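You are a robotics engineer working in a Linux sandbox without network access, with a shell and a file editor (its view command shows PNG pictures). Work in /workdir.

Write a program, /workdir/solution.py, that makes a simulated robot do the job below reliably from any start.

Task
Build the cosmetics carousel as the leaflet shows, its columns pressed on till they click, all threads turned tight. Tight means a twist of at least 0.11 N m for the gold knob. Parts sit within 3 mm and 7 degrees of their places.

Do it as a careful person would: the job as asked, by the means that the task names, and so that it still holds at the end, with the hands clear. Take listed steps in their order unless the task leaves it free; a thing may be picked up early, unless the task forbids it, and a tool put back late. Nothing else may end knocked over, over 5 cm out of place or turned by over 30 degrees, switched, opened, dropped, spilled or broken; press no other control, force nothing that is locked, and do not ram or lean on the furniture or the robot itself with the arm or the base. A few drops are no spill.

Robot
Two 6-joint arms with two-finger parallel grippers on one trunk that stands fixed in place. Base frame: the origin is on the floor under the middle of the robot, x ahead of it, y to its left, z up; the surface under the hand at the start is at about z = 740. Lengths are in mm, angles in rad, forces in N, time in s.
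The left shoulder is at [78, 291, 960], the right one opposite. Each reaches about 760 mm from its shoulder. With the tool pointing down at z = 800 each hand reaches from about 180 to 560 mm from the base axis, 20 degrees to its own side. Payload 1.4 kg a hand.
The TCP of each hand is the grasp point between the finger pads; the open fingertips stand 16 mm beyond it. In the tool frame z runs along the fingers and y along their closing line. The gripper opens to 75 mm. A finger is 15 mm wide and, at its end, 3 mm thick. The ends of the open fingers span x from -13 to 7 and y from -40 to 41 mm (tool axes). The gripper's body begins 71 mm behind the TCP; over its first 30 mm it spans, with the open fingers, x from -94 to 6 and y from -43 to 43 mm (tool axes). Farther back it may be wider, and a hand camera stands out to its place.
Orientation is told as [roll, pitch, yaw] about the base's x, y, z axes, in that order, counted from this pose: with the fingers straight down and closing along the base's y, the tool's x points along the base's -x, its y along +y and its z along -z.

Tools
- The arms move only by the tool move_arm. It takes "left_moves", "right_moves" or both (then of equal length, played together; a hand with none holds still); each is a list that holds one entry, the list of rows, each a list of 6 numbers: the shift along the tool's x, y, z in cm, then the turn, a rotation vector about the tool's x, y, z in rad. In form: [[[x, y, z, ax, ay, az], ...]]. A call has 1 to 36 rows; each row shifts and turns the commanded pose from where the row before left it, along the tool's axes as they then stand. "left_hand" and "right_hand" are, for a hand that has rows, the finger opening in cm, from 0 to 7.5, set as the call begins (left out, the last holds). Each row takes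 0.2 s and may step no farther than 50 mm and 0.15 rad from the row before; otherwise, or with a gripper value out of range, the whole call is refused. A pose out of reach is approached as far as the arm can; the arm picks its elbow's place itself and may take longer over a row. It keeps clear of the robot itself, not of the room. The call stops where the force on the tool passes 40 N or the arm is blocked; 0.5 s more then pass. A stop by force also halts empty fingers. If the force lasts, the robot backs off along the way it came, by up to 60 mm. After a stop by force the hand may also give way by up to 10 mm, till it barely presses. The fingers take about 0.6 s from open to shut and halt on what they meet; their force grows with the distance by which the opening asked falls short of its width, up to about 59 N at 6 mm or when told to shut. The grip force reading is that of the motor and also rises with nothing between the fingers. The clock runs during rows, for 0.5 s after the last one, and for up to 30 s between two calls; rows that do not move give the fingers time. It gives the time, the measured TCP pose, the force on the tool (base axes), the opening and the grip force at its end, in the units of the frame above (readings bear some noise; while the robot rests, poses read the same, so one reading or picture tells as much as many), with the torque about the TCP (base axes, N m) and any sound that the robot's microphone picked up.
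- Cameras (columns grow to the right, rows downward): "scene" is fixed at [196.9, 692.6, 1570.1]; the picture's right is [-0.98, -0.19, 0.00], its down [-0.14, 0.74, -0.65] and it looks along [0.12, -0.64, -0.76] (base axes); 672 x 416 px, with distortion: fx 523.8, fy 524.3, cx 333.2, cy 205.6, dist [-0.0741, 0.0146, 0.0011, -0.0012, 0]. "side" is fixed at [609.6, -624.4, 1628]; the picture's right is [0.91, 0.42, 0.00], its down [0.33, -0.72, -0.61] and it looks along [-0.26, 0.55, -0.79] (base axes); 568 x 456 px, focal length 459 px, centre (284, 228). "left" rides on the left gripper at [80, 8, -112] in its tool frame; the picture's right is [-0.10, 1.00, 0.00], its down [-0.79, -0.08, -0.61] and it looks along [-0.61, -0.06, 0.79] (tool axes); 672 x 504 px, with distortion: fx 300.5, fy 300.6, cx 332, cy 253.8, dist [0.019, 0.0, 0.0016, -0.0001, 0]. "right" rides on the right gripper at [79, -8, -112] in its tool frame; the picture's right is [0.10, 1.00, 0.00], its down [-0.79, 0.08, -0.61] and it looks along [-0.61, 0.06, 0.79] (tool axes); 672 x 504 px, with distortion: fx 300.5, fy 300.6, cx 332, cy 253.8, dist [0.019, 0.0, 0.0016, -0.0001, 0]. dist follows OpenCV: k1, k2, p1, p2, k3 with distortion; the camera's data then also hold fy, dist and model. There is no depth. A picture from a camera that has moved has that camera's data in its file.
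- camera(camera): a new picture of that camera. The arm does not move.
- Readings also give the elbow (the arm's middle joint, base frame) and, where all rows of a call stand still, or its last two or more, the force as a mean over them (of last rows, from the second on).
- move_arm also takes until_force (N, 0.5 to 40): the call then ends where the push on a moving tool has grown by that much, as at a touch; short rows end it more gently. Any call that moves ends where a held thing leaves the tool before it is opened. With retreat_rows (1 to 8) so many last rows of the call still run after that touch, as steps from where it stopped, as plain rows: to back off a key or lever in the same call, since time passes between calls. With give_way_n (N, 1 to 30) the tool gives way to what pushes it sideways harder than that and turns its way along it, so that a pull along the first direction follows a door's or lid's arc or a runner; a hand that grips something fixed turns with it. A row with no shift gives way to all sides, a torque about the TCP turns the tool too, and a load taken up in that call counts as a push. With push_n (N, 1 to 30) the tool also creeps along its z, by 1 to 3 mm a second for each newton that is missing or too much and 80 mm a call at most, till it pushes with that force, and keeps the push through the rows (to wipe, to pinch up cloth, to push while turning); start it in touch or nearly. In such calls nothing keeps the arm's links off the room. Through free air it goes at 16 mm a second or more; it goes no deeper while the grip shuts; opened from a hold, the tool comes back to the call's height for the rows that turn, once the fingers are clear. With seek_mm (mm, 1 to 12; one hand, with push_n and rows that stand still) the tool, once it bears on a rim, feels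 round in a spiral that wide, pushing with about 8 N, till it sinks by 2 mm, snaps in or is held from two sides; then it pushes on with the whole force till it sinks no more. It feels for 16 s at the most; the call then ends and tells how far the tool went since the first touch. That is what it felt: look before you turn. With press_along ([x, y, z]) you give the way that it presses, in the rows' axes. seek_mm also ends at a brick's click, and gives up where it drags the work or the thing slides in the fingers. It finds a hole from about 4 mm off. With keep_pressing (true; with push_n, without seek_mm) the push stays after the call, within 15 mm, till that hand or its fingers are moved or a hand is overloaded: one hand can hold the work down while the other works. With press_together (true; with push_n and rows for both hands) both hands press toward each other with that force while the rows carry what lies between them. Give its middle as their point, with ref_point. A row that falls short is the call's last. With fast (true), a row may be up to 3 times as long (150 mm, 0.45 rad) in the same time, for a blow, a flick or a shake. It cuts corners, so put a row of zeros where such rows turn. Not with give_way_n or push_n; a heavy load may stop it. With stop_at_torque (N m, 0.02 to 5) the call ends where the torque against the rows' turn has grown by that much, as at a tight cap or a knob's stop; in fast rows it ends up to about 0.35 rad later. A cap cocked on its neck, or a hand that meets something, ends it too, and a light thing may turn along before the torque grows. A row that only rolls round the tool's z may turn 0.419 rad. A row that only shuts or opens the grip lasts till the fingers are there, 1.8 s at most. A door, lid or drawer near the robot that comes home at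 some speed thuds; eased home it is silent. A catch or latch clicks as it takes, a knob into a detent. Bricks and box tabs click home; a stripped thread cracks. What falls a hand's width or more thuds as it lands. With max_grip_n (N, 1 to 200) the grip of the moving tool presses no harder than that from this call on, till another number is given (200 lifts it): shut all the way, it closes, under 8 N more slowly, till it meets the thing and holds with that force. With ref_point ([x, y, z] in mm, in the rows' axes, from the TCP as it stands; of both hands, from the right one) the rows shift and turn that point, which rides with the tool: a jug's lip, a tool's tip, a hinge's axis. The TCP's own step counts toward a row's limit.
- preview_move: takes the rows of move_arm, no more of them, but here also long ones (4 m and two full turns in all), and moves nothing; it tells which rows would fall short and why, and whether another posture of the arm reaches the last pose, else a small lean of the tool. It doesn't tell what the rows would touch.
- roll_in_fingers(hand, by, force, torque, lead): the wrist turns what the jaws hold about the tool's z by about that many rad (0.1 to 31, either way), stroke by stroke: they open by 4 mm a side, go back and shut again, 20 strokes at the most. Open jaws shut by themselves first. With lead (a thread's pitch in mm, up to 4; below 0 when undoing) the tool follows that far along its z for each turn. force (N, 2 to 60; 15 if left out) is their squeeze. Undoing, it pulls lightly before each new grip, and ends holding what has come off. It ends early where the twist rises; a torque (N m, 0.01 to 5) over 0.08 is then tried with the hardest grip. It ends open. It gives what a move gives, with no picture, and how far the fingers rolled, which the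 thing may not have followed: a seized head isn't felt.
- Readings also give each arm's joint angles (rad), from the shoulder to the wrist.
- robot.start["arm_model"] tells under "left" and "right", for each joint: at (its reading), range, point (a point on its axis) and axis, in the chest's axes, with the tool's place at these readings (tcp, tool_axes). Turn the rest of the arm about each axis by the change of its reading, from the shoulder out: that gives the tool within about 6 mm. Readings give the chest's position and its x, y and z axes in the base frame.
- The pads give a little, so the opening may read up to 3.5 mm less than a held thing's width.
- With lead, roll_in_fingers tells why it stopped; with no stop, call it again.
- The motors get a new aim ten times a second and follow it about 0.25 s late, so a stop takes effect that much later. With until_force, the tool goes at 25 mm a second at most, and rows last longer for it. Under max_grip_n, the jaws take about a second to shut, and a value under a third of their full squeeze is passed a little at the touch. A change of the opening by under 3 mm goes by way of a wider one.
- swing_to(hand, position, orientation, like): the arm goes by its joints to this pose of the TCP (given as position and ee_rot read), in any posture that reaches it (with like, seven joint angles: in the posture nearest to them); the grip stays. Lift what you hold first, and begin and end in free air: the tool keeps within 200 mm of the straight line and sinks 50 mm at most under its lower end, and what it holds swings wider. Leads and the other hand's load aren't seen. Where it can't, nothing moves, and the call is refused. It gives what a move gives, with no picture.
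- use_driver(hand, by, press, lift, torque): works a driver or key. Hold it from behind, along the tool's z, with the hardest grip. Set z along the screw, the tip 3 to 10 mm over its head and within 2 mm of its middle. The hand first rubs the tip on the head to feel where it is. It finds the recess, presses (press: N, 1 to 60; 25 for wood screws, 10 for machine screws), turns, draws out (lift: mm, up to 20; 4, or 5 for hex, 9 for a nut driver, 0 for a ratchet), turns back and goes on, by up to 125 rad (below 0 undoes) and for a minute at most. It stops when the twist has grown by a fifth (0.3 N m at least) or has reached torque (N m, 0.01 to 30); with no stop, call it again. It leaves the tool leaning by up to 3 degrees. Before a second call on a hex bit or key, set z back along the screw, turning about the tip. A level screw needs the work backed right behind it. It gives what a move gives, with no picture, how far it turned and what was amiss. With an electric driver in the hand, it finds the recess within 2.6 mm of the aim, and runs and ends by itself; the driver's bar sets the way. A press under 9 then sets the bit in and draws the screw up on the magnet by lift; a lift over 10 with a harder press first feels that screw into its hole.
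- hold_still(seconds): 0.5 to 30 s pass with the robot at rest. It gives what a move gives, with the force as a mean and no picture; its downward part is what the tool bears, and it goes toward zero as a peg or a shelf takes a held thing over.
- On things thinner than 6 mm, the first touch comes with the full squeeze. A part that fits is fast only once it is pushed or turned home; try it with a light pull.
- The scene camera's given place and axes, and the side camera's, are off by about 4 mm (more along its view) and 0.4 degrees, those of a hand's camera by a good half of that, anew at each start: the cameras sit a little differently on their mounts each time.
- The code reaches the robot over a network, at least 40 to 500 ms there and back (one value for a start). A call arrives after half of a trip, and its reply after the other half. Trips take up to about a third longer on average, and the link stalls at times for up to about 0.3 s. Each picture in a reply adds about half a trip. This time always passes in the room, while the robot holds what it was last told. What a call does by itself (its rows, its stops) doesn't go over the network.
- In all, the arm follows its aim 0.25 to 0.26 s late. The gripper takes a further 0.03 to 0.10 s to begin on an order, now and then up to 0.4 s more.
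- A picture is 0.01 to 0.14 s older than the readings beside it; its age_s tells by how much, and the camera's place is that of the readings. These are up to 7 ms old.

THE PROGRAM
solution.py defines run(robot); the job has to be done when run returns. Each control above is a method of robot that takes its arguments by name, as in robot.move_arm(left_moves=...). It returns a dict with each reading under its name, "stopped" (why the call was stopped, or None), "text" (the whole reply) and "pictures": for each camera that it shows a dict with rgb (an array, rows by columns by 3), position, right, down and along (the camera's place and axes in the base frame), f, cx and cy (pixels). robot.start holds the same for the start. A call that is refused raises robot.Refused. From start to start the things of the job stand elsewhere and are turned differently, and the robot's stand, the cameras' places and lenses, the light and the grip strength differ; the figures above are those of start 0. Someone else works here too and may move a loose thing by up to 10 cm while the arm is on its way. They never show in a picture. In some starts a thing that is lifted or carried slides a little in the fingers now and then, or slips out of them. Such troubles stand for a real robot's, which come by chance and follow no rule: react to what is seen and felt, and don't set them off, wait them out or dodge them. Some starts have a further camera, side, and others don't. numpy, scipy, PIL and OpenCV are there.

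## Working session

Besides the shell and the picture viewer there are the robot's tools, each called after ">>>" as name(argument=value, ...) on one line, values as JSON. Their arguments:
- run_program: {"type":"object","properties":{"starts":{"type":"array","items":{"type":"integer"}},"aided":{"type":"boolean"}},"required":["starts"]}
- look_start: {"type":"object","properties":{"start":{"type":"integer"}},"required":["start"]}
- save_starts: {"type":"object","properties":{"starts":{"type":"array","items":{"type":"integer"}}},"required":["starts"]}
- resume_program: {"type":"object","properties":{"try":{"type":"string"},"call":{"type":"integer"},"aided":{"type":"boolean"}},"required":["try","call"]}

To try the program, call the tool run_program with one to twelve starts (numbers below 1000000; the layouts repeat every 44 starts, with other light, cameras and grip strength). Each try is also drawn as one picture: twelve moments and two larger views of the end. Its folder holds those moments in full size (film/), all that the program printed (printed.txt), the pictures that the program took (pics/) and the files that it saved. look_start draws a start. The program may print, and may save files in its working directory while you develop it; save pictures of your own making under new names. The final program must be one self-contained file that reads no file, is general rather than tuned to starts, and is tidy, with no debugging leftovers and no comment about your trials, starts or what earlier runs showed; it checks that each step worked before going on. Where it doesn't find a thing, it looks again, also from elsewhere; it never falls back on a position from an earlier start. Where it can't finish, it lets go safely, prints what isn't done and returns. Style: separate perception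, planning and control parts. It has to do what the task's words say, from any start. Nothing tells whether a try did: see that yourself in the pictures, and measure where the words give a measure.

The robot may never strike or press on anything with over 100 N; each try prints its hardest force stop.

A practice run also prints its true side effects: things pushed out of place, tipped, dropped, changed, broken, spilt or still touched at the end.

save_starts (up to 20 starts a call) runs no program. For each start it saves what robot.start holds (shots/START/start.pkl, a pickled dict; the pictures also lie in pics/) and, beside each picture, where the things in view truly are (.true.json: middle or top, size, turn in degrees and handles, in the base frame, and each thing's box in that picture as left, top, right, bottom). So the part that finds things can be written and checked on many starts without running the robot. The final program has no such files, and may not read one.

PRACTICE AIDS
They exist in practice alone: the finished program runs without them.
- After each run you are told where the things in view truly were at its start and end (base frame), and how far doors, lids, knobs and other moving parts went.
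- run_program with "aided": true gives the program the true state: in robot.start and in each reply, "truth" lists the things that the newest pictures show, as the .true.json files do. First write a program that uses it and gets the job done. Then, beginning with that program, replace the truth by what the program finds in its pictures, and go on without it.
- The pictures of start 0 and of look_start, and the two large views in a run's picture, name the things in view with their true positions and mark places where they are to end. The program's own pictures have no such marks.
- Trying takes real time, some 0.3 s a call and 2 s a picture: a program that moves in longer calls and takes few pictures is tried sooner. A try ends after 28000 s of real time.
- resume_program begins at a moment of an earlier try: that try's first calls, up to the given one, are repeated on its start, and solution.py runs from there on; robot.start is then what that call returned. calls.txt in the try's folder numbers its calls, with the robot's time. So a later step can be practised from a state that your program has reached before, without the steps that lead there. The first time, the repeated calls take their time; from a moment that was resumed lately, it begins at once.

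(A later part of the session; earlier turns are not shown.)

```bash
cd /workdir && sed -n 520,729p dev/src/d_perception.py
```

```text
    def slopes(self, side, q, slack):
        """Map the belief's error to the twists of an arm's camera and of its tool."""
        self.drift(side, q)
        linkage = self.linkages[side]
        variants = [linkage] + [linkage.corrected(step) for step in 1e-5 * np.eye(len(ERROR_MEAN))]
        tools = np.array([variant.tool(q, slack) for variant in variants])
        cameras = tools @ twisted(linkage.mount, [variant.errors[MOUNT] for variant in variants])
        slopes = np.zeros((2, 6, len(self.covariance)))
        slopes[:, :, self.states[side]] = [twist_between(p[0], p[1:]).T / 1e-5 for p in (cameras, tools)]
        return slopes


class Scene(Belief):
    """Keeps the belief up to date from the hand cameras' pictures."""

    def __init__(self, arms, pictures):
        super().__init__(arms, pictures)
        self.mat = self.camera_slopes = None
        self.tool_slopes = {}

    def view(self, side, picture):
        other = self.arms[OTHER[side]]
        balls = robot_balls(self.linkages[other.side], other.q, other.gap)
        return View(picture, self.arms[side], self.linkages[side], balls)

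    def focus(self, view):
        """Prepares to measure in a view."""
        self.camera_slopes, self.tool_slopes[view.side] = self.slopes(view.side, view.q, view.slack)
        for side, arm in self.arms.items():
            if side != view.side and self.held(side):
                self.tool_slopes[side] = self.slopes(side, arm.q, arm.slack)[1]
        view.locate(self.linkages[view.side])

    def apparent(self, view, thing):
        """Maps the belief's error to the twist by which the thing seems off in this view."""
        at = origin(self.pose(thing))
        rows = -lever(view.eye, at) @ self.camera_slopes
        rows[:, thing.state] = np.eye(6)
        if thing.holder:
            tool = self.tool(thing.holder)
            rows += lever(origin(tool), at) @ self.tool_slopes[thing.holder]
            rows[:, thing.state] = axes_of(tool)
        return rows

    def track(self, view, thing, guess=None, tolerance=1):
        """Measures a thing near where it is believed or guessed to be. Gives the Fit, and learns
        from it if it is good and agrees with the belief."""
        apparent, believed = self.apparent(view, thing), self.pose(thing)
        doubt = np.diag(np.repeat([0.4, 0.004], 3) ** 2)
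        if guess is None:
            guess, doubt = believed, doubt + 2 * apparent @ self.covariance @ apparent.T
        bodies = self.bodies(but=[thing]) + [(self.mat[0], rise(-1.5) @ self.mat[1])]
        fit = Fit(thing.shape, guess, doubt, [view], bodies)
        tolerance *= 2 if thing.shape.colour in FAINT else 1
        thing.seen = False
        least_support, least_shown = (0.5, 0.2) if fit.spread < 5 else (0.62, 0.3)
        if fit.support > least_support and fit.shown > least_shown and view.tinted(thing.shape, fit.pose, bodies):
            rows, values = fit.rows @ apparent, fit.values + fit.rows @ twist_between(believed, guess)
            thing.seen = self.surprise(rows / tolerance, values / tolerance) < 30
            if thing.seen:
                self.learn(rows / tolerance, values / tolerance)
                view.locate(self.linkages[view.side])
        return fit

    def follow_spin(self, view):
        """Finds out whether the carousel has spun on its foot, which its round edges don't tell."""
        tray = next(thing for thing in self.things if thing.kind is LARGE_TRAY)
        if not tray.base:
            return False
        carousel, shape = self.stack(tray), Shape(tray.shape.colour)
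        for part in carousel:
            shape.join(part.shape, inverse(tray.pose) @ part.pose)
        tangent = unit(np.cross(UP, shape.edges[:, :3]))
        shape.edges = shape.edges[(np.abs(np.sum(tangent * shape.edges[:, 3:6], axis=1)) < 0.99)
                                  & (np.sum(shape.edges[:, 6:9] * shape.edges[:, 9:12], axis=1) < 0.5)]
        doubt, bodies = np.diag([1, 1, 1, 0.005, 0.005, 0.06]) ** 2, self.bodies(but=carousel)
        unspun = Fit(shape, tray.pose, doubt, [view], bodies)
        if unspun.shown < 0.3 or unspun.support > 0.55:
            return False
        fits = [Fit(shape, pose, doubt, [view], bodies) for pose in tray.pose @ turn(Z, np.radians(range(-40, 41, 10)))]
        best = max(fits, key=lambda fit: fit.support * min(1, fit.shown / unspun.shown)
                   - 0.15 * abs(yaw_of(inverse(tray.pose) @ fit.pose)))
        if best.support < max(0.55, unspun.support + 0.15):
            return False
        self.spin(carousel, yaw_of(inverse(tray.pose) @ best.pose))
        return True

    def follow_slide(self, view, thing):
        """Looks for a held thing in the poses into which it could have slid between the fingers."""
        tool, bodies = self.tool(thing.holder), self.bodies(but=[thing])
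        sink, swing = grid([0, 6, 12], 0.15 * np.arange(-5, 6))
        slides = shift(PAD - np.outer(sink, unit(tool[2, :3] * [1, 0, 1]))) @ turn(Y, swing) @ shift(-PAD)
        spread = axes_of(tool) @ lever(PAD, origin(thing.pose)) * [3, 1, 3, 0.02, 0.08, 0.02]
        fits = [Fit(thing.shape, pose, spread @ spread.T, [view], bodies) for pose in tool @ slides @ thing.pose]
        fits = [fit for fit in fits
                if fit.support > 0.65 and fit.shown > 0.3 and view.tinted(thing.shape, fit.pose, bodies)]
        if fits:
            self.put(thing, inverse(tool) @ max(fits, key=lambda fit: fit.support).pose, SLIDE)
            self.track(view, thing)

    def observe(self, view):
        """Measures all that a new view shows, allowing more leeway where a thing is not found at once."""
        self.focus(view)
        things = [thing for thing in self.things if thing.pose is not None]
        distance = {thing: norm(origin(self.pose(thing)) - view.eye) for thing in things}
        things.sort(key=lambda thing: distance[thing] / thing.shape.size)
        for thing in things:
            self.loosen([thing], np.repeat([0.06, 0.06 / thing.shape.size], 3))
        shown = {thing: self.track(view, thing).shown for thing in things}
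        if self.follow_spin(view):
            shown = {thing: self.track(view, thing).shown for thing in things}
        for thing in things:
            plain = shown[thing] > (0.2 if thing.holder else 0.5) and distance[thing] < 250 + 3 * thing.shape.size
            for leeway in (0.6, 2, 5):
                if plain and not thing.seen:
                    before = self.covariance.copy()
                    tipping = leeway if thing.holder or thing.base else 0.6
                    self.loosen(self.stack(thing), [leeway, leeway, tipping, 0.02 * tipping, 0.03 * tipping, 0.03 * leeway])
                    self.track(view, thing)
                    if not thing.seen:
                        self.covariance = before
            if plain and thing.holder and not thing.seen:
                self.follow_slide(view, thing)
            thing.misses = 0 if thing.seen else thing.misses + plain

    def find_fingers(self, side, picture):
        """Learns how the camera sits on the hand from where the picture shows the fingers."""
        view = self.view(side, picture)
        view.beside_fingers[:HAND_ROW] = 1
        self.focus(view)
        tool = self.tool(side)
        apparent = self.tool_slopes[side] - lever(view.eye, origin(tool)) @ self.camera_slopes
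        fit = Fit(fingers_shape(self.arms[side].gap), tool, 2 * apparent @ self.covariance @ apparent.T, [view], [])
        if fit.support > 0.6 and self.surprise(fit.rows @ apparent, fit.values) < 30:
            self.learn(fit.rows @ apparent, fit.values)

    def calibrate(self, views):
        """Finds the arms' larger errors from the large parts, each found anew in every view. What is
        kept serves only as a starting point: the belief is left as uncertain as before."""
        prior = self.covariance.copy()
        marks = [thing for thing in self.things if thing.kind in (FOOT, LARGE_TRAY, MEDIUM_TRAY, PLATE)]
        for view in views:
            view.locate(self.linkages[view.side])
        sightings = []
        for thing in marks:
            fits = [detect(thing.kind, [view], self.bodies(), self.mat) for view in views]
            fits = [fit for fit in fits if fit and fit.support > 0.66 and lean_of(fit.pose) < 0.25]
            for fit in fits:
                if np.mean([norm(origin(other.pose - fit.pose)) < 80 for other in fits]) > 0.5:
                    sightings.append((fit.support, thing, fit.views[0], inverse(fit.views[0].pose) @ fit.pose))
        for tolerance in (8, 2):
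            unplaced = list(marks)
            for _, thing, view, relative in sorted(sightings, key=lambda sighting: -sighting[0]):
                self.focus(view)
                pose = view.pose @ relative
                if thing in unplaced:
                    unplaced.remove(thing)
                    flat = shift([*pose[:2, 3], MAT_TOP]) @ turn(Z, yaw_of(pose))
                    self.put(thing, flat, [50, 50, 0.3 * tolerance, 0.01, 0.01, 0.3])
                period = thing.kind.period / (2 if thing.kind is PLATE else 1)
                self.track(view, thing, turned_like(pose, thing.pose, period), tolerance)
            self.covariance = prior.copy()
        for thing in marks:
            thing.pose, thing.seen = None, False

    def measure(self, things, views, tolerance):
        """Measures things in earlier views, which also tells where those were taken from."""
        for view in views:
            self.focus(view)
            for thing in things:
                self.track(view, thing, tolerance=tolerance)

    def search(self, things, views, near=None):
        """Looks for things, each with its stack, all over the views; measures and gives those that it finds."""
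        found = []
        self.measure([thing for thing in self.things if not thing.lost and not thing.holder], views, 2)
        for thing in things:
            bodies = self.bodies(but=self.stack(thing) + [other for other in self.things if other.lost])
            fit = detect(self.stack_kind(thing), views, bodies, self.mat, near)
            if fit:
                pose = stem_turned(fit.pose, fit.views) if thing.kind is KNOB else fit.pose
                if thing.kind in (PLATE, SMALL_TRAY):
                    pose = hub_turned(thing.kind, pose, fit.views, bodies)
                self.put(thing, pose, np.repeat([2, min(0.1, 2 / thing.shape.size)], 3))
                found.append(thing)
        self.measure(found, views, 1.5)
        for thing in found:
            self.level(thing)
        return found

    def stack_shape(self, thing):
        shape = Shape(thing.shape.colour).join(thing.shape, np.eye(4))
        for rider in self.things:
            if rider.base is thing:
                shape.join(self.stack_shape(rider), rider.seat)
        return shape.done()

    def stack_kind(self, thing):
        """How a thing looks with its stack. The large tray hides the foot."""
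        if len(self.stack(thing)) == 1:
            return thing.kind
        kind = replace(thing.kind, shape=self.stack_shape(thing))
        for rider in self.things:
            if rider.base is thing and rider.kind is LARGE_TRAY:
                kind.shape.colour, kind.rests = rider.shape.colour, resting(AROUND)
                kind.blob = np.add(rider.kind.blob, [rider.seat[2, 3], 0, 0])
        return kind
```

```bash
cd /workdir && cat dev/src/g_job.py; cat dev/cl.py; cat /tmp/c1.py; cat dev/rk.py
```

```text
# ======================================================================================
# The job
# ======================================================================================

TRIES = 12  # for each step


@dataclass
class Joint:
    """One step of the leaflet: parts of one kind go onto a base."""
    kind: Kind
    seats: np.ndarray  # where they belong, in the base's axes
    depth: float  # how far they slide in
    play: float  # how far off they may be and still go in
    girth: float  # how far from their axis that play is measured; 0 if they are round there
    base: Thing = None


def groove_seats(radius):
    return turn(Z, np.arange(4) * QUARTER) @ shift([radius, 0, 3])


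LEAFLET = [
    Joint(RING, rise([16]), 20, 2.0, 0),
    Joint(LARGE_TRAY, rise([24]), 12, 1.5, 0),
    Joint(TALL_DIVIDER, groove_seats(49.6), 11.7, 0.7, 30),
    Joint(LONG_COLUMN, rise([20]), 13, 1.5, 20),
    Joint(MEDIUM_TRAY, rise([66]), 13, 1.5, 20),
    Joint(LOW_DIVIDER, groove_seats(39.6), 11.7, 0.7, 25),
    Joint(SHORT_COLUMN, rise([20]), 13, 1.5, 20),
    Joint(SMALL_TRAY, rise([36]), 13, 1.5, 20),
    Joint(SHORT_COLUMN, rise([20]), 13, 1.5, 20),
    Joint(PLATE, rise([36]), 13, 1.5, 20),
    Joint(KNOB, rise([KNOB_SEAT + THREAD_LENGTH]), 3.5, 1.0, 0),
]
CLEARED_BEFORE = {LARGE_TRAY: (*COLUMNS, MEDIUM_TRAY, SMALL_TRAY, PLATE, KNOB), MEDIUM_TRAY: (LOW_DIVIDER,)}


def room_filled(joints):
    """The room that the parts of these steps fill, however the carousel is turned."""
    base, room = np.eye(4), Shape()
    for joint in joints:
        corners = placed(base @ joint.seats[0], joint.kind.shape.corners)
        room.tube(0, norm(corners[:, :2]).max(), corners[:, 2].min(), corners[:, 2].max())
        base = base if joint.kind in ASIDE else base @ joint.seats[0]
    return room.done()


class Job:
    def __init__(self, robot):
        self.hands, self.refused = Hands(robot), robot.Refused
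        self.scene, self.planner = self.hands.scene, self.hands.planner
        self.foot = self.scene.add(FOOT)
        for kind in (LARGE_TRAY, MEDIUM_TRAY, PLATE):
            self.scene.add(kind)
        for rack_kind, kind in ((TALL_RACK, TALL_DIVIDER), (LOW_RACK, LOW_DIVIDER)):
            rack = self.scene.add(rack_kind)
            for y in (-51, -17, 17, 51):
                self.scene.add(kind, rack, shift([0, y, 3.6]))
        for kind in (SMALL_TRAY, RING, LONG_COLUMN, SHORT_COLUMN, SHORT_COLUMN, KNOB):
            self.scene.add(kind)

    def next_joint(self):
        """The first step of the leaflet that is not done, with the seats that are still free."""
        base = self.foot
        for joint in LEAFLET:
            riders = [thing for thing in self.scene.things if thing.base is base and thing.kind is joint.kind]
            free = [seat for seat in joint.seats if all(norm(origin(seat - rider.seat)) > 10 for rider in riders)]
            if free:
                return replace(joint, base=base, seats=np.array(free))
            base = base if joint.kind in ASIDE else riders[0]
        return None

    def loose(self, kind):
        """The parts of a kind that are not built in: first a held one, then by their distance from the foot."""
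        parts = [thing for thing in self.scene.things if thing.kind is kind and thing not in self.scene.stack(self.foot)]
        return sorted(parts, key=lambda part: np.inf if part.pose is None else
                      0 if part.holder else norm(origin(part.pose - self.foot.pose)))

    def relocate(self, thing):
        """Finds a lost thing again, and first what it sat on if that is lost too."""
        eyes = []
        while thing.lost and thing.base and thing.pose is not None and len(eyes) < 2:
            side = self.hands.free_side(origin(thing.pose))
            eyes.append(self.hands.views[side].eye)
            self.hands.look_closer(side, thing, eyes)
        if thing.base and thing.base.lost and (thing.lost or not thing.seen):
            self.relocate(thing.base)
        if thing.lost and thing.base and thing.kind is LARGE_TRAY:
            self.hands.find(self.foot)
        if thing.lost and not thing.holder:
            thing.base = None
            self.hands.find(thing)

    def move_aside(self, thing, suits=lambda place: True):
        """Sets a part down where it is out of the way; tells whether there was such a place."""
        for transfer in self.planner.asides(thing, (room_filled(LEAFLET), self.foot.pose)):
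            if suits(transfer.stopover):
                self.hands.take(thing, transfer)
                self.hands.set_down(thing, [transfer.stopover])
                return True
        return False

    def clear_site(self, kinds):
        """Moves aside the parts of these kinds that the growing carousel would cover or hem in."""
        for count, joint in enumerate(LEAFLET):
            for thing in self.loose(joint.kind) if joint.kind in kinds else ():
                with suppress(Trouble):
                    self.relocate(thing)
                tower = room_filled(LEAFLET[:count + (joint.kind in DIVIDERS)]), self.foot.pose
                if not thing.lost and self.planner.badly_placed(thing, tower):
                    self.move_aside(thing)

    def make_room(self, thing, goals, lift):
        """Moves aside a loose part that keeps the hands from a thing or its goals; tells whether it did."""
        others = [other for other in self.scene.things
                  if not other.lost and not other.base and other.kind.hold and other not in (thing, self.foot)]
        others.sort(key=lambda other: norm(origin(other.pose - thing.pose)) - other.shape.size)
        gone = {}
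        while others and not self.planner.feasible(thing, goals, lift, gone):
            gone[others.pop(0)] = None
        if not gone or not self.planner.feasible(thing, goals, lift, gone):
            return False
        hindrance = list(gone)[-1]
        return self.move_aside(hindrance,
                               lambda place: self.planner.feasible(thing, goals, lift, gone | {hindrance: place}))

    def adopt(self, thing, joint):
        """Counts a part as built in if it needs no pressing and is seen in a free seat; tells whether it was."""
        for seat in joint.seats if thing.kind in ASIDE and thing.seen and not thing.holder else ():
            if replace(thing, base=joint.base, seat=seat).seated:
                thing.base, thing.seat = joint.base, seat
                return True
        return False

    def fetch(self, joint):
        """Picks up a part for the joint. Gives it, or None if it has been left where it is or set down again."""
        lift = joint.depth + 15
        for thing in self.loose(joint.kind):
            self.relocate(thing)
            if self.adopt(thing, joint):
                return None
            carousel = [part for part in self.scene.stack(self.foot) if part.kind not in (FOOT, RING)]
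            carousel.sort(key=lambda part: part is not joint.base)
            for _ in range(4 if carousel else 0):
                turning = self.planner.turning(thing, joint.base.pose @ joint.seats, lift, carousel)
                if not turning:
                    break
                self.hands.turn_carousel(carousel, *turning)
            if thing.holder:
                return thing
            transfer = self.planner.transfer(thing, joint.base.pose @ joint.seats, lift)
            if transfer:
                self.hands.take(thing, transfer)
                if transfer.stopover is None:
                    return thing
                return self.hands.set_down(thing, [transfer.stopover])
        for thing in self.loose(joint.kind):
            if self.make_room(thing, joint.base.pose @ joint.seats, lift):
                return None
            thing.misses += 2
        raise Trouble(f"no hand can bring the {joint.kind.name} to its place")

    def mount(self, joint):
        """Puts one more part of the joint's kind in its place."""
        self.relocate(joint.base)
        if not self.loose(joint.kind)[0].holder:
            for rider in self.scene.stack(joint.base)[1:]:
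                if rider.lost or not rider.seated:
                    self.hands.check_seat(self.hands.free_side(origin(rider.pose)), rider)
            self.clear_site(CLEARED_BEFORE.get(joint.kind, ()))
        thing = self.fetch(joint)
        if thing:
            self.hands.push_home(thing, joint, self.hands.fit(thing, joint))

    def free_hands(self, keep=None):
        """Sets down whatever the hands hold, unless it is of the kind to keep."""
        for thing in filter(None, map(self.scene.held, SIDES)):
            if thing.kind is not keep:
                self.hands.set_down(thing, self.planner.stopovers(thing))

    def tighten(self):
        """Screws the knob tight, then makes sure that this has left all the joints pressed home."""
        knob = next(part for part in self.scene.stack(self.foot) if part.kind is KNOB)
        if knob.lost:
            knob.base, self.hands.screwed, self.hands.tight = None, 0.0, False
            raise Trouble("the gold knob has come off")
        if not self.hands.tight:
            plan = self.planner.screwing(knob)
            if plan is None:
                raise Trouble("the hands can't both hold the carousel and turn the gold knob")
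            self.hands.screw_on(knob, *plan)
        costs, transfers = self.planner.options(knob, knob.pose[None], 0)
        self.hands.press_down(knob, transfers[costs.argmin()])

    def inspect(self):
        """Looks at the finished carousel from both sides; raises Trouble if a part is out of its place."""
        built = self.scene.stack(self.foot)[1:]
        for part in built:
            self.scene.loosen(self.scene.stack(part), [0.3, 0.3, 0.3, 0.005, 0.005, 0.005])
        for side in SIDES:
            self.hands.park(OTHER[side])
            self.hands.look_closer(side, next(part for part in built if part.kind is MEDIUM_TRAY), [])
        for part in built:
            if part.lost or not part.seated:
                self.scene.loosen(self.scene.stack(part), [1, 1, 1, 0.02, 0.02, 0.02])
                self.hands.check_seat(side, part)
            if part.kind is KNOB and part.seat[2, 3] > KNOB_SEAT + 2:
                raise Trouble("the gold knob has stuck above its seat")

    def build(self):
        """Works through the leaflet, trying each step anew when it goes wrong."""
        tries = Counter()
        while True:
            joint = self.next_joint()
            step = joint and (joint.base, joint.kind, len(joint.seats))
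            tries[step] += 1
            if tries[step] > TRIES:
                raise Trouble(f"the {joint.kind.name} is not in its place" if joint else "the gold knob is not tight")
            try:
                if not joint:
                    return self.tighten()
                self.free_hands(keep=joint.kind if tries[step] % 3 else None)
                self.mount(joint)
            except (Trouble, self.refused) as trouble:
                print(f"Trying again: {trouble}.")
                self.hands.recover()

    def undone(self):
        """What is still missing, in words."""
        kinds = dict.fromkeys(joint.kind for joint in LEAFLET)
        missing = [f"{len(self.loose(kind))} x {kind.name}" for kind in kinds if self.loose(kind)]
        return ", ".join(missing + ["tightening the knob"] * (not self.hands.tight)) or "the final check"

    def stand_back(self):
        """Leaves the hands empty and away from the work."""
        with suppress(Trouble, self.refused):
            self.hands.recover()
            self.free_hands()
        for side in 2 * list(SIDES):
            with suppress(Trouble, self.refused):
                self.hands.park(side)


def run(robot):
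    job = Job(robot)
    try:
        job.hands.survey()
        job.build()
        job.inspect()
        print("The carousel is built: its columns have clicked and the knob is tight.")
    except Exception as trouble:
        print(f"Stopped: {trouble}. Not done: {job.undone()}.")
    if job.scene.mat:
        job.stand_back()
# replay helpers for tries without a log
import sys;_a=sys.argv[:];sys.argv=['x']
exec(open('/workdir/dev/sh.py').read())
import json
def P_(run,n,side=None):
    f=glob.glob(f'/workdir/runs/{run}/pics/{n:03d}_{side or "[lr]*"}.png')[0];d=json.load(open(f[:-3]+'json'));d['rgb']=np.array(Image.open(f).convert('RGB'));return os.path.basename(f)[4:-4].split('_')[-1],d
def setq(sc,side,p,gap):
    a=sc.arms[side];q=a.nominal.solve(camera_pose(p)@inverse(sc.linkages[side].mount));a.slack=np.sign(q-a.q);a.q=q;a.gap=gap
def surveyed(run):
    st=pickle.load(open(f'/workdir/shots/{run.split("start")[1]}/start.pkl','rb'))
    job=Job(types.SimpleNamespace(start=st,Refused=OSError));N=sorted(int(os.path.basename(f)[:3]) for f in glob.glob(f'/workdir/runs/{run}/pics/0*.png') if '000_' not in f)[:14];G=[75,75,75,0,0,75]+[0]*8
    def picture(s):
        side,p=P_(run,N.pop(0));assert side==s.side;setq(job.scene,side,p,G.pop(0));return p
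    Arm.picture=picture;Arm.follow=lambda *a:None;job.hands.survey();return job
def V_(job,run,n,gap):
    side,p=P_(run,n);setq(job.scene,side,p,gap);job.scene.arms[OTHER[side]].q=job.planner.parked(OTHER[side]);v=job.scene.view(side,p);job.scene.focus(v);return v
def report(sc,v,t):
    f=sc.track(v,t);pts=placed(f.pose,t.shape.inside);px=v.project(pts)
    print(t.seen,'sup %.2f shown %.2f spread %.1f'%(f.support,f.shown,f.spread),origin(f.pose),f.pose[:3,2],'tint %.2f'%v.colour(t.shape.colour,px).mean(),np.median(sample(v.tints,px),0),'n',len(f.weights));return f
def crop(v,shape,pose,h=40):
    u=v.project(placed(pose,[shape.centre])[0]);return cv2.getRectSubPix(draw(v,[(shape,pose)],4,False),(8*h,8*h),(4.*u[0],4.*u[1]))
exec(open('/workdir/dev/cl.py').read())
run='024_start30803';job=surveyed(run);sc=job.scene;k=sc.things[19];print(origin(k.pose),k.pose[:3,2]);ims=[];p0=k.pose
for t in sc.things[1:19]:
    if t.kind.hold:t.pose=None
for n,gap in((618,44),(621,0),(624,0),(627,44),(637,44),(646,44),(658,44)):
    v=V_(job,run,n,gap);sc.put(k,p0,[3,3,.3,.01,.01,0]);f=report(sc,v,k);ims.append(crop(v,k.shape,f.pose))
sheet(ims,4)
import sys;_a=sys.argv[:];sys.argv=['x']
exec(open('/workdir/dev/rs.py').read())
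for run in _a[1:]:
    t0=time.time();job,V,L=replay(run);sc=job.scene;n=int(run.split('start')[1])%44
    if not any(t.pose is None for t in sc.things):pickle.dump(dict(poses=[t.pose for t in sc.things if not t.base],mat=sc.mat[1],half=sc.mat[0].boxes[0][1]),open(f'/workdir/dev/sur/{n}.sur','wb'))
    old=pickle.load(open(min(glob.glob(f'/workdir/runs/{run}/ck*.pkl'),key=lambda f:int(f.split('ck')[-1][:-4])),'rb'))['things'];o=[]
    for t,(p,*_) in zip(sc.things,old):
        a=''.join(w[0] for w in t.kind.name.split())
        if t.pose is None or p is None:o.append(f'{a}: new {t.pose is not None} old {p is not None}')
        elif t.kind is not SHORT_COLUMN and not t.base and (norm(origin(t.pose-p))>4 or t.pose[:3,2]@p[:3,2]<.98):o.append(f'{a}:{origin(t.pose).round()}{t.pose[:3,2]} was {origin(p).round()}{p[:3,2]}')
    print(run,n,round(time.time()-t0),*o,flush=True)
```

>>> save_starts(starts=[30839,30831,30835,30842,30811,30817,30820])

```text
shots/30839: start.pkl, pics/000_scene.true.json, pics/000_right.true.json, pics/000_left.true.json, pics/000_side.true.json
shots/30831: start.pkl, pics/000_scene.true.json, pics/000_right.true.json, pics/000_left.true.json, pics/000_side.true.json
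shots/30835: start.pkl, pics/000_scene.true.json, pics/000_right.true.json, pics/000_left.true.json, pics/000_side.true.json
shots/30842: start.pkl, pics/000_scene.true.json, pics/000_right.true.json, pics/000_left.true.json, pics/000_side.true.json
shots/30811: start.pkl, pics/000_scene.true.json, pics/000_right.true.json, pics/000_left.true.json, pics/000_side.true.json
shots/30817: start.pkl, pics/000_scene.true.json, pics/000_right.true.json, pics/000_left.true.json, pics/000_side.true.json
shots/30820: start.pkl, pics/000_scene.true.json, pics/000_right.true.json, pics/000_left.true.json, pics/000_side.true.json
```

```bash
cd /workdir && nproc && cat dev/sh.py dev/rs.py && grep -n "KNOB" dev/src/c_parts.py && ls runs | tr '\n' ' '
```

```text
2
# sh.py RUN n[,crop cx,cy,half] ... : logged looks with the belief drawn over them
exec(open('/workdir/dev/off.py').read())
def restore(L,e):
    job=Job.__new__(Job);oi=Hands.__init__
    def init(s,r):s.arms={k:Arm(r,k,[]) for k in SIDES};s.scene=Scene(s.arms,r.start['pictures']);s.planner=Planner(s.scene);s.views={}
    Hands.__init__=init;job.__init__(types.SimpleNamespace(start=L[0]['out'],Refused=OSError));Hands.__init__=oi
    sc=job.scene;st=e['state']
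    for t,(p,h,b,seat,seen,m) in zip(sc.things,st['things']):t.pose,t.holder,t.base,t.seat,t.seen,t.misses=p,h,None if b is None else sc.things[b],seat,seen,m
    for k,(m,er) in st['err'].items():sc.linkages[k]=Linkage(k,m,er);vars(sc.arms[k]).update(st['arms'][k]);sc.postures[k]=sc.arms[k].q
    sc.covariance=e['cov'].astype(float);b,T=st['mat'];sc.mat=(Shape().box(*b[1][:2],0,MAT_TOP).done(),T)
    return job
if __name__=='__main__' and sys.argv[0].endswith('sh.py'):
  ims=[];raw=False;cols=3;W=448
  for a in sys.argv[1:]:
    if '_' in a:run=a;L=load(run);continue
    if a=='raw':raw=not raw;continue
    if a=='big':cols=2;W=672;continue
    v=list(map(int,a.split(',')));e=[e for e in L if 'state' in e and e['n']>=v[0]][0];sc=restore(L,e).scene
    view=sc.view(e['side'],pic(run,e,e['side']));k=max(1,round(W/2/v[3])) if len(v)>1 else 1
    im=draw(view,[] if raw else sc.bodies(),k,False)
    if len(v)>1:x,y,h=v[1:];im=im[max(0,int(k*(y-h*.56))):int(k*(y+h*.56)),max(0,k*(x-h)):k*(x+h)]
    else:im=im[:376]
    im=cv2.resize(im,(W,int(W*.56)),interpolation=cv2.INTER_AREA);cv2.putText(im,f"{run[9:]}:{e['n']}",(3,12),0,.45,(255,0,255));ims.append(im)
  sheet(ims,min(cols,len(ims)))
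# rs.py RUN... : replays the survey with the current code; saves dev/sur/LAYOUT.sur
exec(open('/workdir/dev/off.py').read())
def replay(run):
    L=load(run);C=[e for e in L if e['call']=='camera'];st=dict(L[0]['out']);st['pictures']={s:pic(run,L[0],s) for s in SIDES}
    def picture(s):
        e=C.pop([c['side'] for c in C].index(s.side));vars(s).update(q=e['q'],slack=e['slack'],gap=e['gap']);return pic(run,e,s.side)
    Arm.picture=picture;Arm.follow=lambda *a:None;V=[];ov=Scene.view
    def view(s,*a):V.append(ov(s,*a));return V[-1]
    Scene.view=view;job=Job(types.SimpleNamespace(start=st,Refused=OSError));job.hands.survey();Scene.view=ov
    return job,V[3::2],L
def crops(sc,V,t,c=None,n=8):
    c=placed(t.pose,[t.shape.centre])[0] if c is None else c;ims=[]
    for v in sorted(V,key=lambda v:norm(v.eye-c)):
        u=v.project(c).astype(int)
        if 0<u[0]<672 and 0<u[1]<362 and v.beside_robot[u[1],u[0]]:ims.append(cv2.getRectSubPix(draw(v,[(t.shape,t.pose)] if t.pose is not None else [],4,False),(160,160),(4.*u[0],4.*u[1])))
    return (ims+[np.zeros((160,160,3),np.uint8)]*n)[:n]
if sys.argv[0].endswith('rs.py'):
  ims=[];show=None
  for run in sys.argv[1:]:
    if run.isupper():show=eval(run);continue
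    t0=time.time();job,V,L=replay(run);sc=job.scene;n=int(run.split('start')[1])%44
    pickle.dump(dict(poses=[t.pose for t in sc.things if not t.base],mat=sc.mat[1],half=sc.mat[0].boxes[0][1]),open(f'/workdir/dev/sur/{n}.sur','wb'))
    pickle.dump(([(v.side,v.q,v.slack) for v in V],{k:l.errors for k,l in sc.linkages.items()},[t.pose for t in sc.things],sc.covariance),open(f'/tmp/{run}.st','wb'))
    tr=[x for e in L[:30] for x in e['out'].get('truth') or []];o=[]
    for t in sc.things:
        a=''.join(w[0] for w in t.kind.name.split())
        if t.pose is None:o.append(a+':LOST')
        elif not t.base and lean_of(t.pose)>.1:o.append(f'{a}:{origin(t.pose).round()} lean{np.degrees(lean_of(t.pose)):.0f} low{lowest(t.shape,t.pose):.0f}')
        elif tr and t.kind is not SHORT_COLUMN and norm(err(t,tr))>10 and not t.base:o.append(f'{a}:err{err(t,tr).round()}')
    print(run,n,round(time.time()-t0),*o)
    if show:ims+=crops(sc,V,[t for t in sc.things if t.kind is show][-1]) if [t for t in sc.things if t.kind is show][-1].pose is not None else []
  if ims:sheet(ims,8)
243:KNOB_RESTS = np.r_[resting([0], (0, 180)), resting(AROUND[::2], (65, 90, 120, 150))]
254:KNOB = Kind("gold knob", knob_shape(), KNOB_RESTS, (12, 8, 28), (19, 27, 0.2), 0)
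004_start0 005_start0 006_start0 007_start0 007_start1 008_start0 008_start1 010_start0 010_start1 012_start0 012_start10 012_start3 013_start0 013_start14 013_start33 013_start43 014_start0 014_start1 014_start14 014_start3 014_start4 014_start6 015_start44 015_start45 015_start46 015_start47 015_start48 015_start49 015_start50 015_start51 015_start52 015_start53 015_start54 015_start65 016_start4411 016_start4412 016_start4413 016_start4416 016_start4417 016_start4418 016_start4419 016_start4420 016_start4422 016_start4437 016_start4438 016_start4439 017_start8811 017_start8814 017_start8816 017_start8822 017_start8823 017_start8824 017_start8826 017_start8829 017_start8832 017_start8838 017_start8839 017_start8841 018_start13211 018_start13215 018_start13222 018_start13225 018_start13226 018_start13227 018_start13228 018_start13229 018_start13234 018_start13238 018_start13239 018_start13241 019_start0 020_start0 021_start17622 021_start17625 021_start17629 021_start17630 021_start17631 021_start17635 021_start17636 021_start17638 021_start17639 021_start17640 021_start17641 021_start17642 022_start26401 022_start26402 022_start26422 022_start26430 022_start26431 022_start26433 022_start26435 022_start26436 022_start26440 022_start26442 022_start26443 022_start26466 023_start22014 023_start22021 023_start22022 023_start22024 023_start22027 023_start22030 023_start22032 023_start22033 023_start22038 023_start22039 023_start22040 023_start22043 024_start30803 024_start30811 024_start30817 024_start30820 024_start30826 024_start30831 024_start30835 024_start30836 024_start30838 024_start30839 024_start30841 024_start30842 
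```

```bash
cd /workdir && sed -n 1,380p dev/src/f_control.py
```

```text
# ======================================================================================
# Control
# ======================================================================================

ROW_SHIFT, ROW_TURN, CALL_ROWS = 48.0, 0.145, 36
FRICTION = np.array([9.7, 5.9, 8.0, 15, 16.5, 17.5]) / 1e3  # how far a moving joint trails its aim
LOAD_FRICTION = np.array([0, 1.63, 1.8, 4, 4, 0]) / 1e3  # and how much more for each N m that it bears
PULSE_GAIN = np.array([0.8, 0.8, 0.8, 1.25, 1.25, 1.25])
GRIP_TOLERANCE = np.array([1, 0.004, 1, 0.005, 0.005, 0.012])
HOVER, ENTERED = 6.0, 4.0  # how far a part is above its entry before it goes in, and below it once it is caught
EMPTY_GAP = 1.5
LIGHT_FORCE, CLICK_FORCES = 4.0, (8, 13, 18, 24)
KNOB_SEAT = 19.85  # its height on the brush plate
THREAD_LENGTH, THREAD_TURN = 7.5, 38.0  # how far it sinks on its stud, and in how many rad
LAST_TURN = 2.5  # this much of that is done in short steps, feeling for the seat
SCREWING_GRIP, TIGHTENING_GRIP = 14, 26  # these slip before the thread can strip
TIGHT = 0.16  # N m
SEARCH_PATTERN = [(0, 0), (0, 0), (0, 1), (0, -1), (1, 0), (-1, 0)]


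class Trouble(Exception):
    """A step did not work."""


def turn_left(knob):
    """How far the knob has yet to turn, going by its height."""
    return (knob.seat[2, 3] - KNOB_SEAT) / THREAD_LENGTH * THREAD_TURN


class Arm:
    """Drives one arm by its joints, making up for their friction."""

    def __init__(self, robot, side, sounds):
        self.robot, self.side, self.sounds = robot, side, sounds
        self.nominal = Linkage(side)
        self.friction_trim = np.zeros((2, 6))  # for turning up and down
        self.pulse_trim = np.zeros((2, 6))
        self.load = 0.0
        self.slack = np.zeros(6)
        self.q = None
        self.read(robot.start)
        self.aim = self.q.copy()

    def read(self, reply):
        """Takes the readings from a reply. The pose tells the joints more finely than they do."""
        self.sounds.append(str(reply.get("heard")))
        pose = shift(reply[f"{self.side}_position"])
        pose[:3, :3] = Rotation.from_euler("xyz", reply[f"{self.side}_ee_rot"]).as_matrix()
        pose = pose @ pointing(0, 0)
        j, s = reply[f"{self.side}_joint angles"], -SIDES[self.side]
        q = np.array([s * j[0], j[1], j[3], j[4], s * (j[5] - QUARTER), s * j[6]])
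        weight = np.repeat([0.02, 2.5], 3)
        rows = self.nominal.jacobian(q, origin(pose)) * weight[:, None]
        miss = twist_between(self.nominal.tool(q), pose) * weight
        q = q + np.linalg.solve(rows.T @ rows + np.eye(6), rows.T @ miss)
        if self.q is not None:
            self.slack = np.clip(self.slack + (q - self.q) / 0.003, -1, 1)
        self.q = q
        self.gap, self.torque = reply[f"{self.side}_finger_gap"], reply[f"{self.side}_wrist_torque"]

    def resync(self):
        """Makes the commanded pose known again. Rows are steps, so their small errors add up."""
        q = self.q
        pose = self.nominal.tool(q) @ inverse(pointing(0, 0))
        angles = Rotation.from_matrix(pose[:3, :3]).as_euler("xyz")
        with suppress(self.robot.Refused):
            self.read(self.robot.swing_to(hand=self.side, position=origin(pose).tolist(), orientation=angles.tolist()))
            self.aim = q

    def steps(self, aims):
        """The tool's step from each aim to the next, in its own axes, and each one's size in rows."""
        poses = self.nominal.tool(np.array(aims))
        steps = twist_between(np.eye(4), inverse(poses[:-1]) @ poses[1:])
        return steps, np.maximum(norm(steps[:, :3]) / ROW_SHIFT, norm(steps[:, 3:]) / ROW_TURN)

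    def bearing(self, q, force):
        """How far the aim must lead each joint for the fingertips to push with this force."""
        pad = placed(self.nominal.tool(q), [PAD])[0]
        return force @ self.nominal.jacobian(q, pad)[:3] / 1e3 / STIFFNESS

    def play(self, aims, gap=None, **options):
        """Commands one set of joint angles a row."""
        aims = [q + self.bearing(q, self.load * UP) for q in aims]
        rows = [self.aim]
        for aim, size in zip(aims, self.steps([self.aim, *aims])[1]):
            rows.extend(np.linspace(rows[-1], aim, int(1.2 * size if size > 1 else 0) + 2)[1:])
        steps = self.steps(rows)[0] * np.repeat([0.1, 1], 3)
        if gap is not None:
            options[f"{self.side}_hand"] = float(np.clip(gap, 0, 75)) / 10
        for batch in batches(len(steps), CALL_ROWS):
            options[f"{self.side}_moves"] = [steps[batch].tolist()]
            reply = self.robot.move_arm(**options)
            self.read(reply)
            if reply["stopped"] or any("out of reach" in key for key in reply):
                self.aim = self.q
                self.resync()
                raise Trouble(f"the {self.side} arm stopped: {reply['stopped'] or 'out of reach'}")
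        self.aim = rows[-1]

    def friction(self, q, way):
        """How far the aim must lead each joint to keep it going this way."""
        lead = FRICTION + LOAD_FRICTION * np.abs(gravity_load(q))
        return way * (lead + np.where(way > 0, *self.friction_trim))

    def follow(self, legs, gap=None):
        """Runs along legs, each a list of postures and a pace, and comes to rest unstrained."""
        path = [self.q]
        for postures, pace in legs:
            postures = np.array([path[-1], *postures])
            sizes = np.maximum(self.steps(postures)[1],
                               np.abs(np.diff(postures, axis=0)).max(axis=1) / 0.16)
            along = np.r_[0, np.cumsum(sizes + 1e-6)]
            count = int(1.5 * along[-1] / pace) + 2
            eased = along[-1] * (1 - np.cos(np.linspace(0, np.pi, count + 1)[1:])) / 2
            path.extend(np.transpose([np.interp(eased, along, joint) for joint in postures.T]))
        path = np.array(path)
        way, ways, ahead = np.zeros(6), [], path[-1]
        for q in path[-2::-1]:
            way = np.where(np.abs(ahead - q) > 0.003, np.sign(ahead - q), way)
            ahead = np.clip(ahead, q - 0.003, q + 0.003)
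            ways.insert(0, way)
        for i in range(1, len(ways)):
            ways[i] = np.where(ways[i] == 0, ways[i - 1], ways[i])
        aims = path[1:] + self.friction(path[1:], np.array(ways))
        self.play([self.q + 0.9 * self.friction(self.q, ways[0]), *aims, aims[-1], path[-1]], gap)
        way = ways[-1]
        far = np.max((path[-1] - path[-12:]) * way, axis=0) > 0.02
        self.slack = np.where(far, way, self.slack)
        lag = np.clip((path[-1] - self.q) * way, -0.006, 0.006) * far
        self.friction_trim += 0.25 * lag * np.array([way > 0, way < 0])
        self.friction_trim = np.clip(self.friction_trim, -0.008, 0.008)

    def lower(self, angle, tolerance):
        """Turns the shoulder alone down by an angle, aiming farther if it falls short."""
        goal = self.q[1] + angle
        for aim in (goal, goal + 2 * tolerance):
            if self.q[1] < goal - tolerance:
                self.follow([([np.r_[self.q[0], aim, self.q[2:]]], 0.06)])

    def nudge(self, change, tolerance):
        """Turns joints by a few mrad with short pulses. Friction holds the others where they are."""
        goal, wanted = self.q + change, change != 0
        self.pulse_trim *= 0.8
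        for _ in range(5):
            before, left = self.q, (goal - self.q) * wanted
            way = np.sign(left) * (np.abs(left) > tolerance)
            if not way.any() or np.abs(goal - self.q)[~wanted].max() > 0.008:
                return
            lead = 0.8 * self.friction(before, way) + way * np.where(way > 0, *self.pulse_trim)
            pulse = before + lead + PULSE_GAIN * left * np.abs(way)
            self.play([pulse, pulse, before + left * np.abs(way)])
            short = np.clip((goal - self.q) * way, -0.004, 0.004) + 0.002 * ((self.q - before) * way < 0.0005)
            self.pulse_trim = np.clip(self.pulse_trim + 0.6 * short * [way > 0, way < 0], -0.01, 0.012)

    def press(self, q, force):
        """Builds up a force from the posture q and keeps it on."""
        aim = q + self.bearing(q, force)
        self.play([*np.linspace(self.aim, aim, 5)[1:], aim])

    def relax(self):
        self.play(np.linspace(self.aim, self.q, 4)[1:])

    def stroke(self, postures, push, pace):
        """Turns what the fingers hold while pushing it down; gives the twist that resists at the end."""
        self.load = -push
        self.follow([(postures, pace)])
        self.load = 0.0
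        return self.torque[2]

    def grip(self, gap, force=200):
        """Opens or shuts the fingers with the arm at rest."""
        self.read(self.robot.move_arm(**{f"{self.side}_moves": [[[0] * 6]], f"{self.side}_hand": gap / 10},
                                      max_grip_n=force))

    def picture(self):
        reply = self.robot.camera(camera=self.side)
        self.sounds.append(str(reply.get("heard")))
        return reply["pictures"][self.side]


class Hands:
    """The things that the two hands can do: go, look, take, set down, fit."""

    def __init__(self, robot):
        self.sounds = []
        self.arms = {side: Arm(robot, side, self.sounds) for side in SIDES}
        self.scene = Scene(self.arms, robot.start["pictures"])
        self.planner = Planner(self.scene)
        self.views = {}
        self.watcher = None  # the hand that stands watching the other one at work
        self.screwed, self.tight = 0.0, False  # how far the knob has been turned, and whether it is tight
        for side in SIDES:
            self.scene.find_fingers(side, robot.start["pictures"][side])

    def go(self, side, q, gap=None, then=()):
        """Takes an arm to a posture by a free route, and on along further legs."""
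        arm = self.arms[side]
        if q is None or joint_room(q) < 0.02:
            raise Trouble(f"the {side} arm does not reach that far")
        route = self.planner.route(side, q, max(arm.gap, gap or 0))
        if route is None or self.planner.clearance(side, q, arm.gap if gap is None else gap, berth=0).min() < -5:
            self.planner.shunned[side].append(self.scene.linkages[side].tool(q))
            raise Trouble(f"the {side} arm finds no free way")
        pace = 0.65 if self.scene.held(side) else 0.9
        self.watcher = None if self.watcher == side else self.watcher
        arm.resync()
        arm.follow([([stop], pace) for stop in route] + list(then), gap)

    def park(self, side):
        q, self.watcher = self.planner.parked(side), None
        if np.abs(q - self.arms[side].q).max() > 0.1:
            self.go(side, q)

    def free_side(self, point):
        """The empty hand that is nearer to a point."""
        return min(SIDES, key=lambda side: bool(self.scene.held(side)) - SIDES[side] * point[1] / 1e4)

    def slide(self, side, by, pace=0.3):
        arm = self.arms[side]
        arm.follow([(self.planner.straight(side, arm.q, by), pace)])

    def look(self, side):
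        """Takes a picture and learns from it, after one from the other hand if that is watching."""
        if self.watcher == OTHER[side]:
            self.look(self.watcher)
        self.views[side] = view = self.scene.view(side, self.arms[side].picture())
        self.scene.observe(view)
        return view

    def survey(self):
        """Looks over the table with both hands; learns the arms' errors and where everything is."""
        scene, planner, views = self.scene, self.planner, []

        def picture_from(side, q, gap):
            self.arms[side].follow([([q], 0.8)], gap)
            picture = self.arms[side].picture()
            scene.find_fingers(side, picture)
            self.views[side] = scene.view(side, picture)
            views.append(self.views[side])

        for side in SIDES:
            picture_from(side, planner.posture(side, 280, -0.25, 1000, 0, -0.08), 75)
        for side in SIDES:
            picture_from(side, planner.posture(side, 330, 0.85, 990, -0.5, 0), 75)
            picture_from(side, planner.posture(side, 250, 0.5, 980, 0.3, -0.2), 0)
            picture_from(side, planner.posture(side, 300, 0.0, 990, -0.3, 0.1), 0)
        scene.mat = find_mat(views)
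        if scene.mat is None:
            raise Trouble("the mat with the parts is not in sight")
        for side, sense in SIDES.items():
            for x, y, heading in ((70, 250, -0.3), (90, 40, -0.4), (-50, 120, 0.5)):
                spot = placed(scene.mat[1], [[x, sense * y, MAT_TOP]])[0]
                picture_from(side, planner.overlook(side, spot, -sense * heading), 0)
            self.arms[side].follow([([planner.parked(side)], 0.8)])
        views.sort(key=lambda view: view.side)
        scene.calibrate(views)
        loose = [thing for thing in scene.things if not thing.base]
        scene.search([thing for thing in loose if thing.shape.size > 50], views)
        scene.mat = find_mat(views)
        scene.search([thing for thing in loose if thing.lost], views)

    def find(self, thing):
        """Looks for a lost thing: round where it was last seen, then all over the table."""
        scene, views, sightings = self.scene, [], 0
        spots = [] if thing.pose is None else [origin(thing.pose) * [1, 1, 0] + MAT_TOP * UP] * 3
        table = placed(scene.mat[1], np.transpose(grid([-100, 110], [-390, -130, 130, 390], [MAT_TOP])))
        spots += sorted(table, key=lambda spot: norm(spot - spots[0]) if spots else spot[1])
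        for spot, heading in zip(spots, itertools.cycle([0.7, -0.7, 0])):
            side = self.free_side(spot)
            with suppress(Trouble):
                self.park(OTHER[side])
                self.go(side, self.planner.overlook(side, spot, heading), 0)
                views.append(self.look(side))
                sightings = sightings + 1 if thing.seen else 0
                if sightings == 2 or len(views) > 1 and scene.search([thing], views[-5:], spot):
                    return scene.level(thing)
        for lost in scene.stack(thing):
            lost.pose, lost.seen = None, False
        raise Trouble(f"the {thing.kind.name} is nowhere to be seen")

    def look_closer(self, side, thing, used, along=np.zeros(3)):
        """Looks at a thing from another place than the eyes already used, if the hand can get to one."""
        pose, view = self.scene.pose(thing), self.views[side]
        turns = pointing(*grid(self.planner.azimuth(side, origin(pose)) + np.array([-0.7, 0, 0.7]), [0.1, 0.6, 1.1]))
        with suppress(Trouble):
            self.go(side, self.planner.viewpoint(view, placed(pose, thing.shape.corners), turns,
                                                 self.arms[side].q, used, along))
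            self.look(side)

    def watch(self, thing):
        """Has the free hand watch a held thing from the side, which shows best how it sits in the fingers."""
        side = thing.holder
        self.scene.loosen([thing], 0.35 * SLIDE)
        self.look_closer(OTHER[side], thing, [self.views[side].eye], self.scene.tool(side)[:3, 1])
        self.watcher = OTHER[side] if thing.seen else None

    def poise(self, thing, transfer):
        """Brings the open hand to just before its grip on a thing; gives the tool's pose for that grip."""
        goal = transfer.tool(thing.pose)
        ready = self.scene.linkages[transfer.side].solve(goal @ rise(-BACK_OFF))
        self.go(transfer.side, ready, opening(transfer.span))
        return goal

    def advance(self, side, goal):
        """Takes a poised hand on to its goal, or as near as the arm reaches; tells whether it got there."""
        arm, linkage = self.arms[side], self.scene.linkages[side]
        ends = [end for end in goal @ rise(-np.arange(6)) if joint_room(linkage.solve(end)) > 0.025]
        if not ends:
            raise Trouble(f"the {side} arm does not reach that far")
        arm.follow([(self.planner.straight(side, linkage.solve(ends[0]), -0.7 * BACK_OFF * goal[:3, 2])[::-1], 0.22)])
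        arrived = norm(origin(self.scene.tool(side) - ends[0])) < 14
        if arrived:
            arm.nudge(self.planner.last_turns(side, shift(PAD), ends[0] @ shift(PAD), 30), GRIP_TOLERANCE)
        return arrived

    def clasp(self, thing, transfer, force=200):
        """Closes a hand's fingers on a thing where it is; gives its pose in the tool's axes just before."""
        side, scene = transfer.side, self.scene
        arm = self.arms[side]
        for _ in range(2):
            aimed = self.poise(thing, transfer)
            if not thing.base:
                scene.loosen([thing], [1, 1, 0.1, 0.002, 0.002, 1 / thing.shape.size])
            eye = self.look(side).eye
            if not thing.confirmed and not thing.misses:
                self.look_closer(side, thing, [eye])
                aimed = self.poise(thing, transfer) if thing.confirmed else None
            if not thing.confirmed:
                thing.misses += 2
                raise Trouble(f"the {thing.kind.name} is not where it was")
            goal = transfer.tool(thing.pose)
            if norm(origin(goal - aimed)) < 8:
                break
        arrived = self.advance(side, goal)
        if arrived and thing.kind in DIVIDERS and transfer.width > thing.kind.hold[1]:
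            arm.press(arm.q, -LIGHT_FORCE * UP)
            arm.relax()
        lying = inverse(scene.tool(side)) @ goal @ inverse(transfer.grip)
        if arrived:
            arm.grip(0, force)
        self.touched(thing)
        any_grip_will_do = thing.kind is KNOB and transfer.stopover is not None
        if not max(EMPTY_GAP, 0 if any_grip_will_do else transfer.width - 4.5) < arm.gap < transfer.width + 2:
            scene.loosen([thing], np.repeat([2, 2 / thing.shape.size], 3))
            self.let_go(side, transfer.span)
            raise Trouble(f"the fingers did not close on the {thing.kind.name}")
        return lying

    def take(self, thing, transfer):
        """Picks a thing up and measures how it sits in the fingers."""
        side, pinched = transfer.side, inverse(transfer.grip)
        self.park(OTHER[side])
        lying = self.clasp(thing, transfer)
        slip = lever(origin(pinched), PAD) @ twist_between(pinched, lying) * [1, 0, 1, 0, 1, 0]
        thing.holder, thing.base, self.arms[side].load = side, None, thing.kind.hold[2]
        self.scene.put(thing, twisted(pinched, lever(PAD, origin(pinched)) @ slip), [0.8, 0.5, 0.7, 0.012, 0.03, 0.012])
        self.slide(side, 35 * UP, 0.25)
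        self.look(side)
        self.check_held(thing)

    def check_held(self, thing):
        """Raises Trouble if the readings or the pictures say that the thing has left its place in the fingers."""
        if thing.lost and self.arms[thing.holder].gap > EMPTY_GAP:
            self.watch(thing)
            self.park(OTHER[thing.holder])
        if thing.lost or self.arms[thing.holder].gap < EMPTY_GAP:
            raise Trouble(f"the {thing.kind.name} has slipped")

    def unhand(self, thing):
        """Takes in that a thing is no longer held."""
        pose = thing.base.pose @ thing.seat if thing.base else self.scene.pose(thing)
        self.arms[thing.holder].load, thing.holder = 0.0, None
        self.scene.put(thing, pose, [1, 1, 1.5, 0.03, 0.03, 0.04])

    def let_go(self, side, width=0):
        """Opens the fingers, backs away and looks at what was left."""
        arm, thing, tool = self.arms[side], self.scene.held(side), self.scene.tool(side)
        if thing:
            self.unhand(thing)
        arm.grip(opening(max(arm.gap + 1, width)))
```

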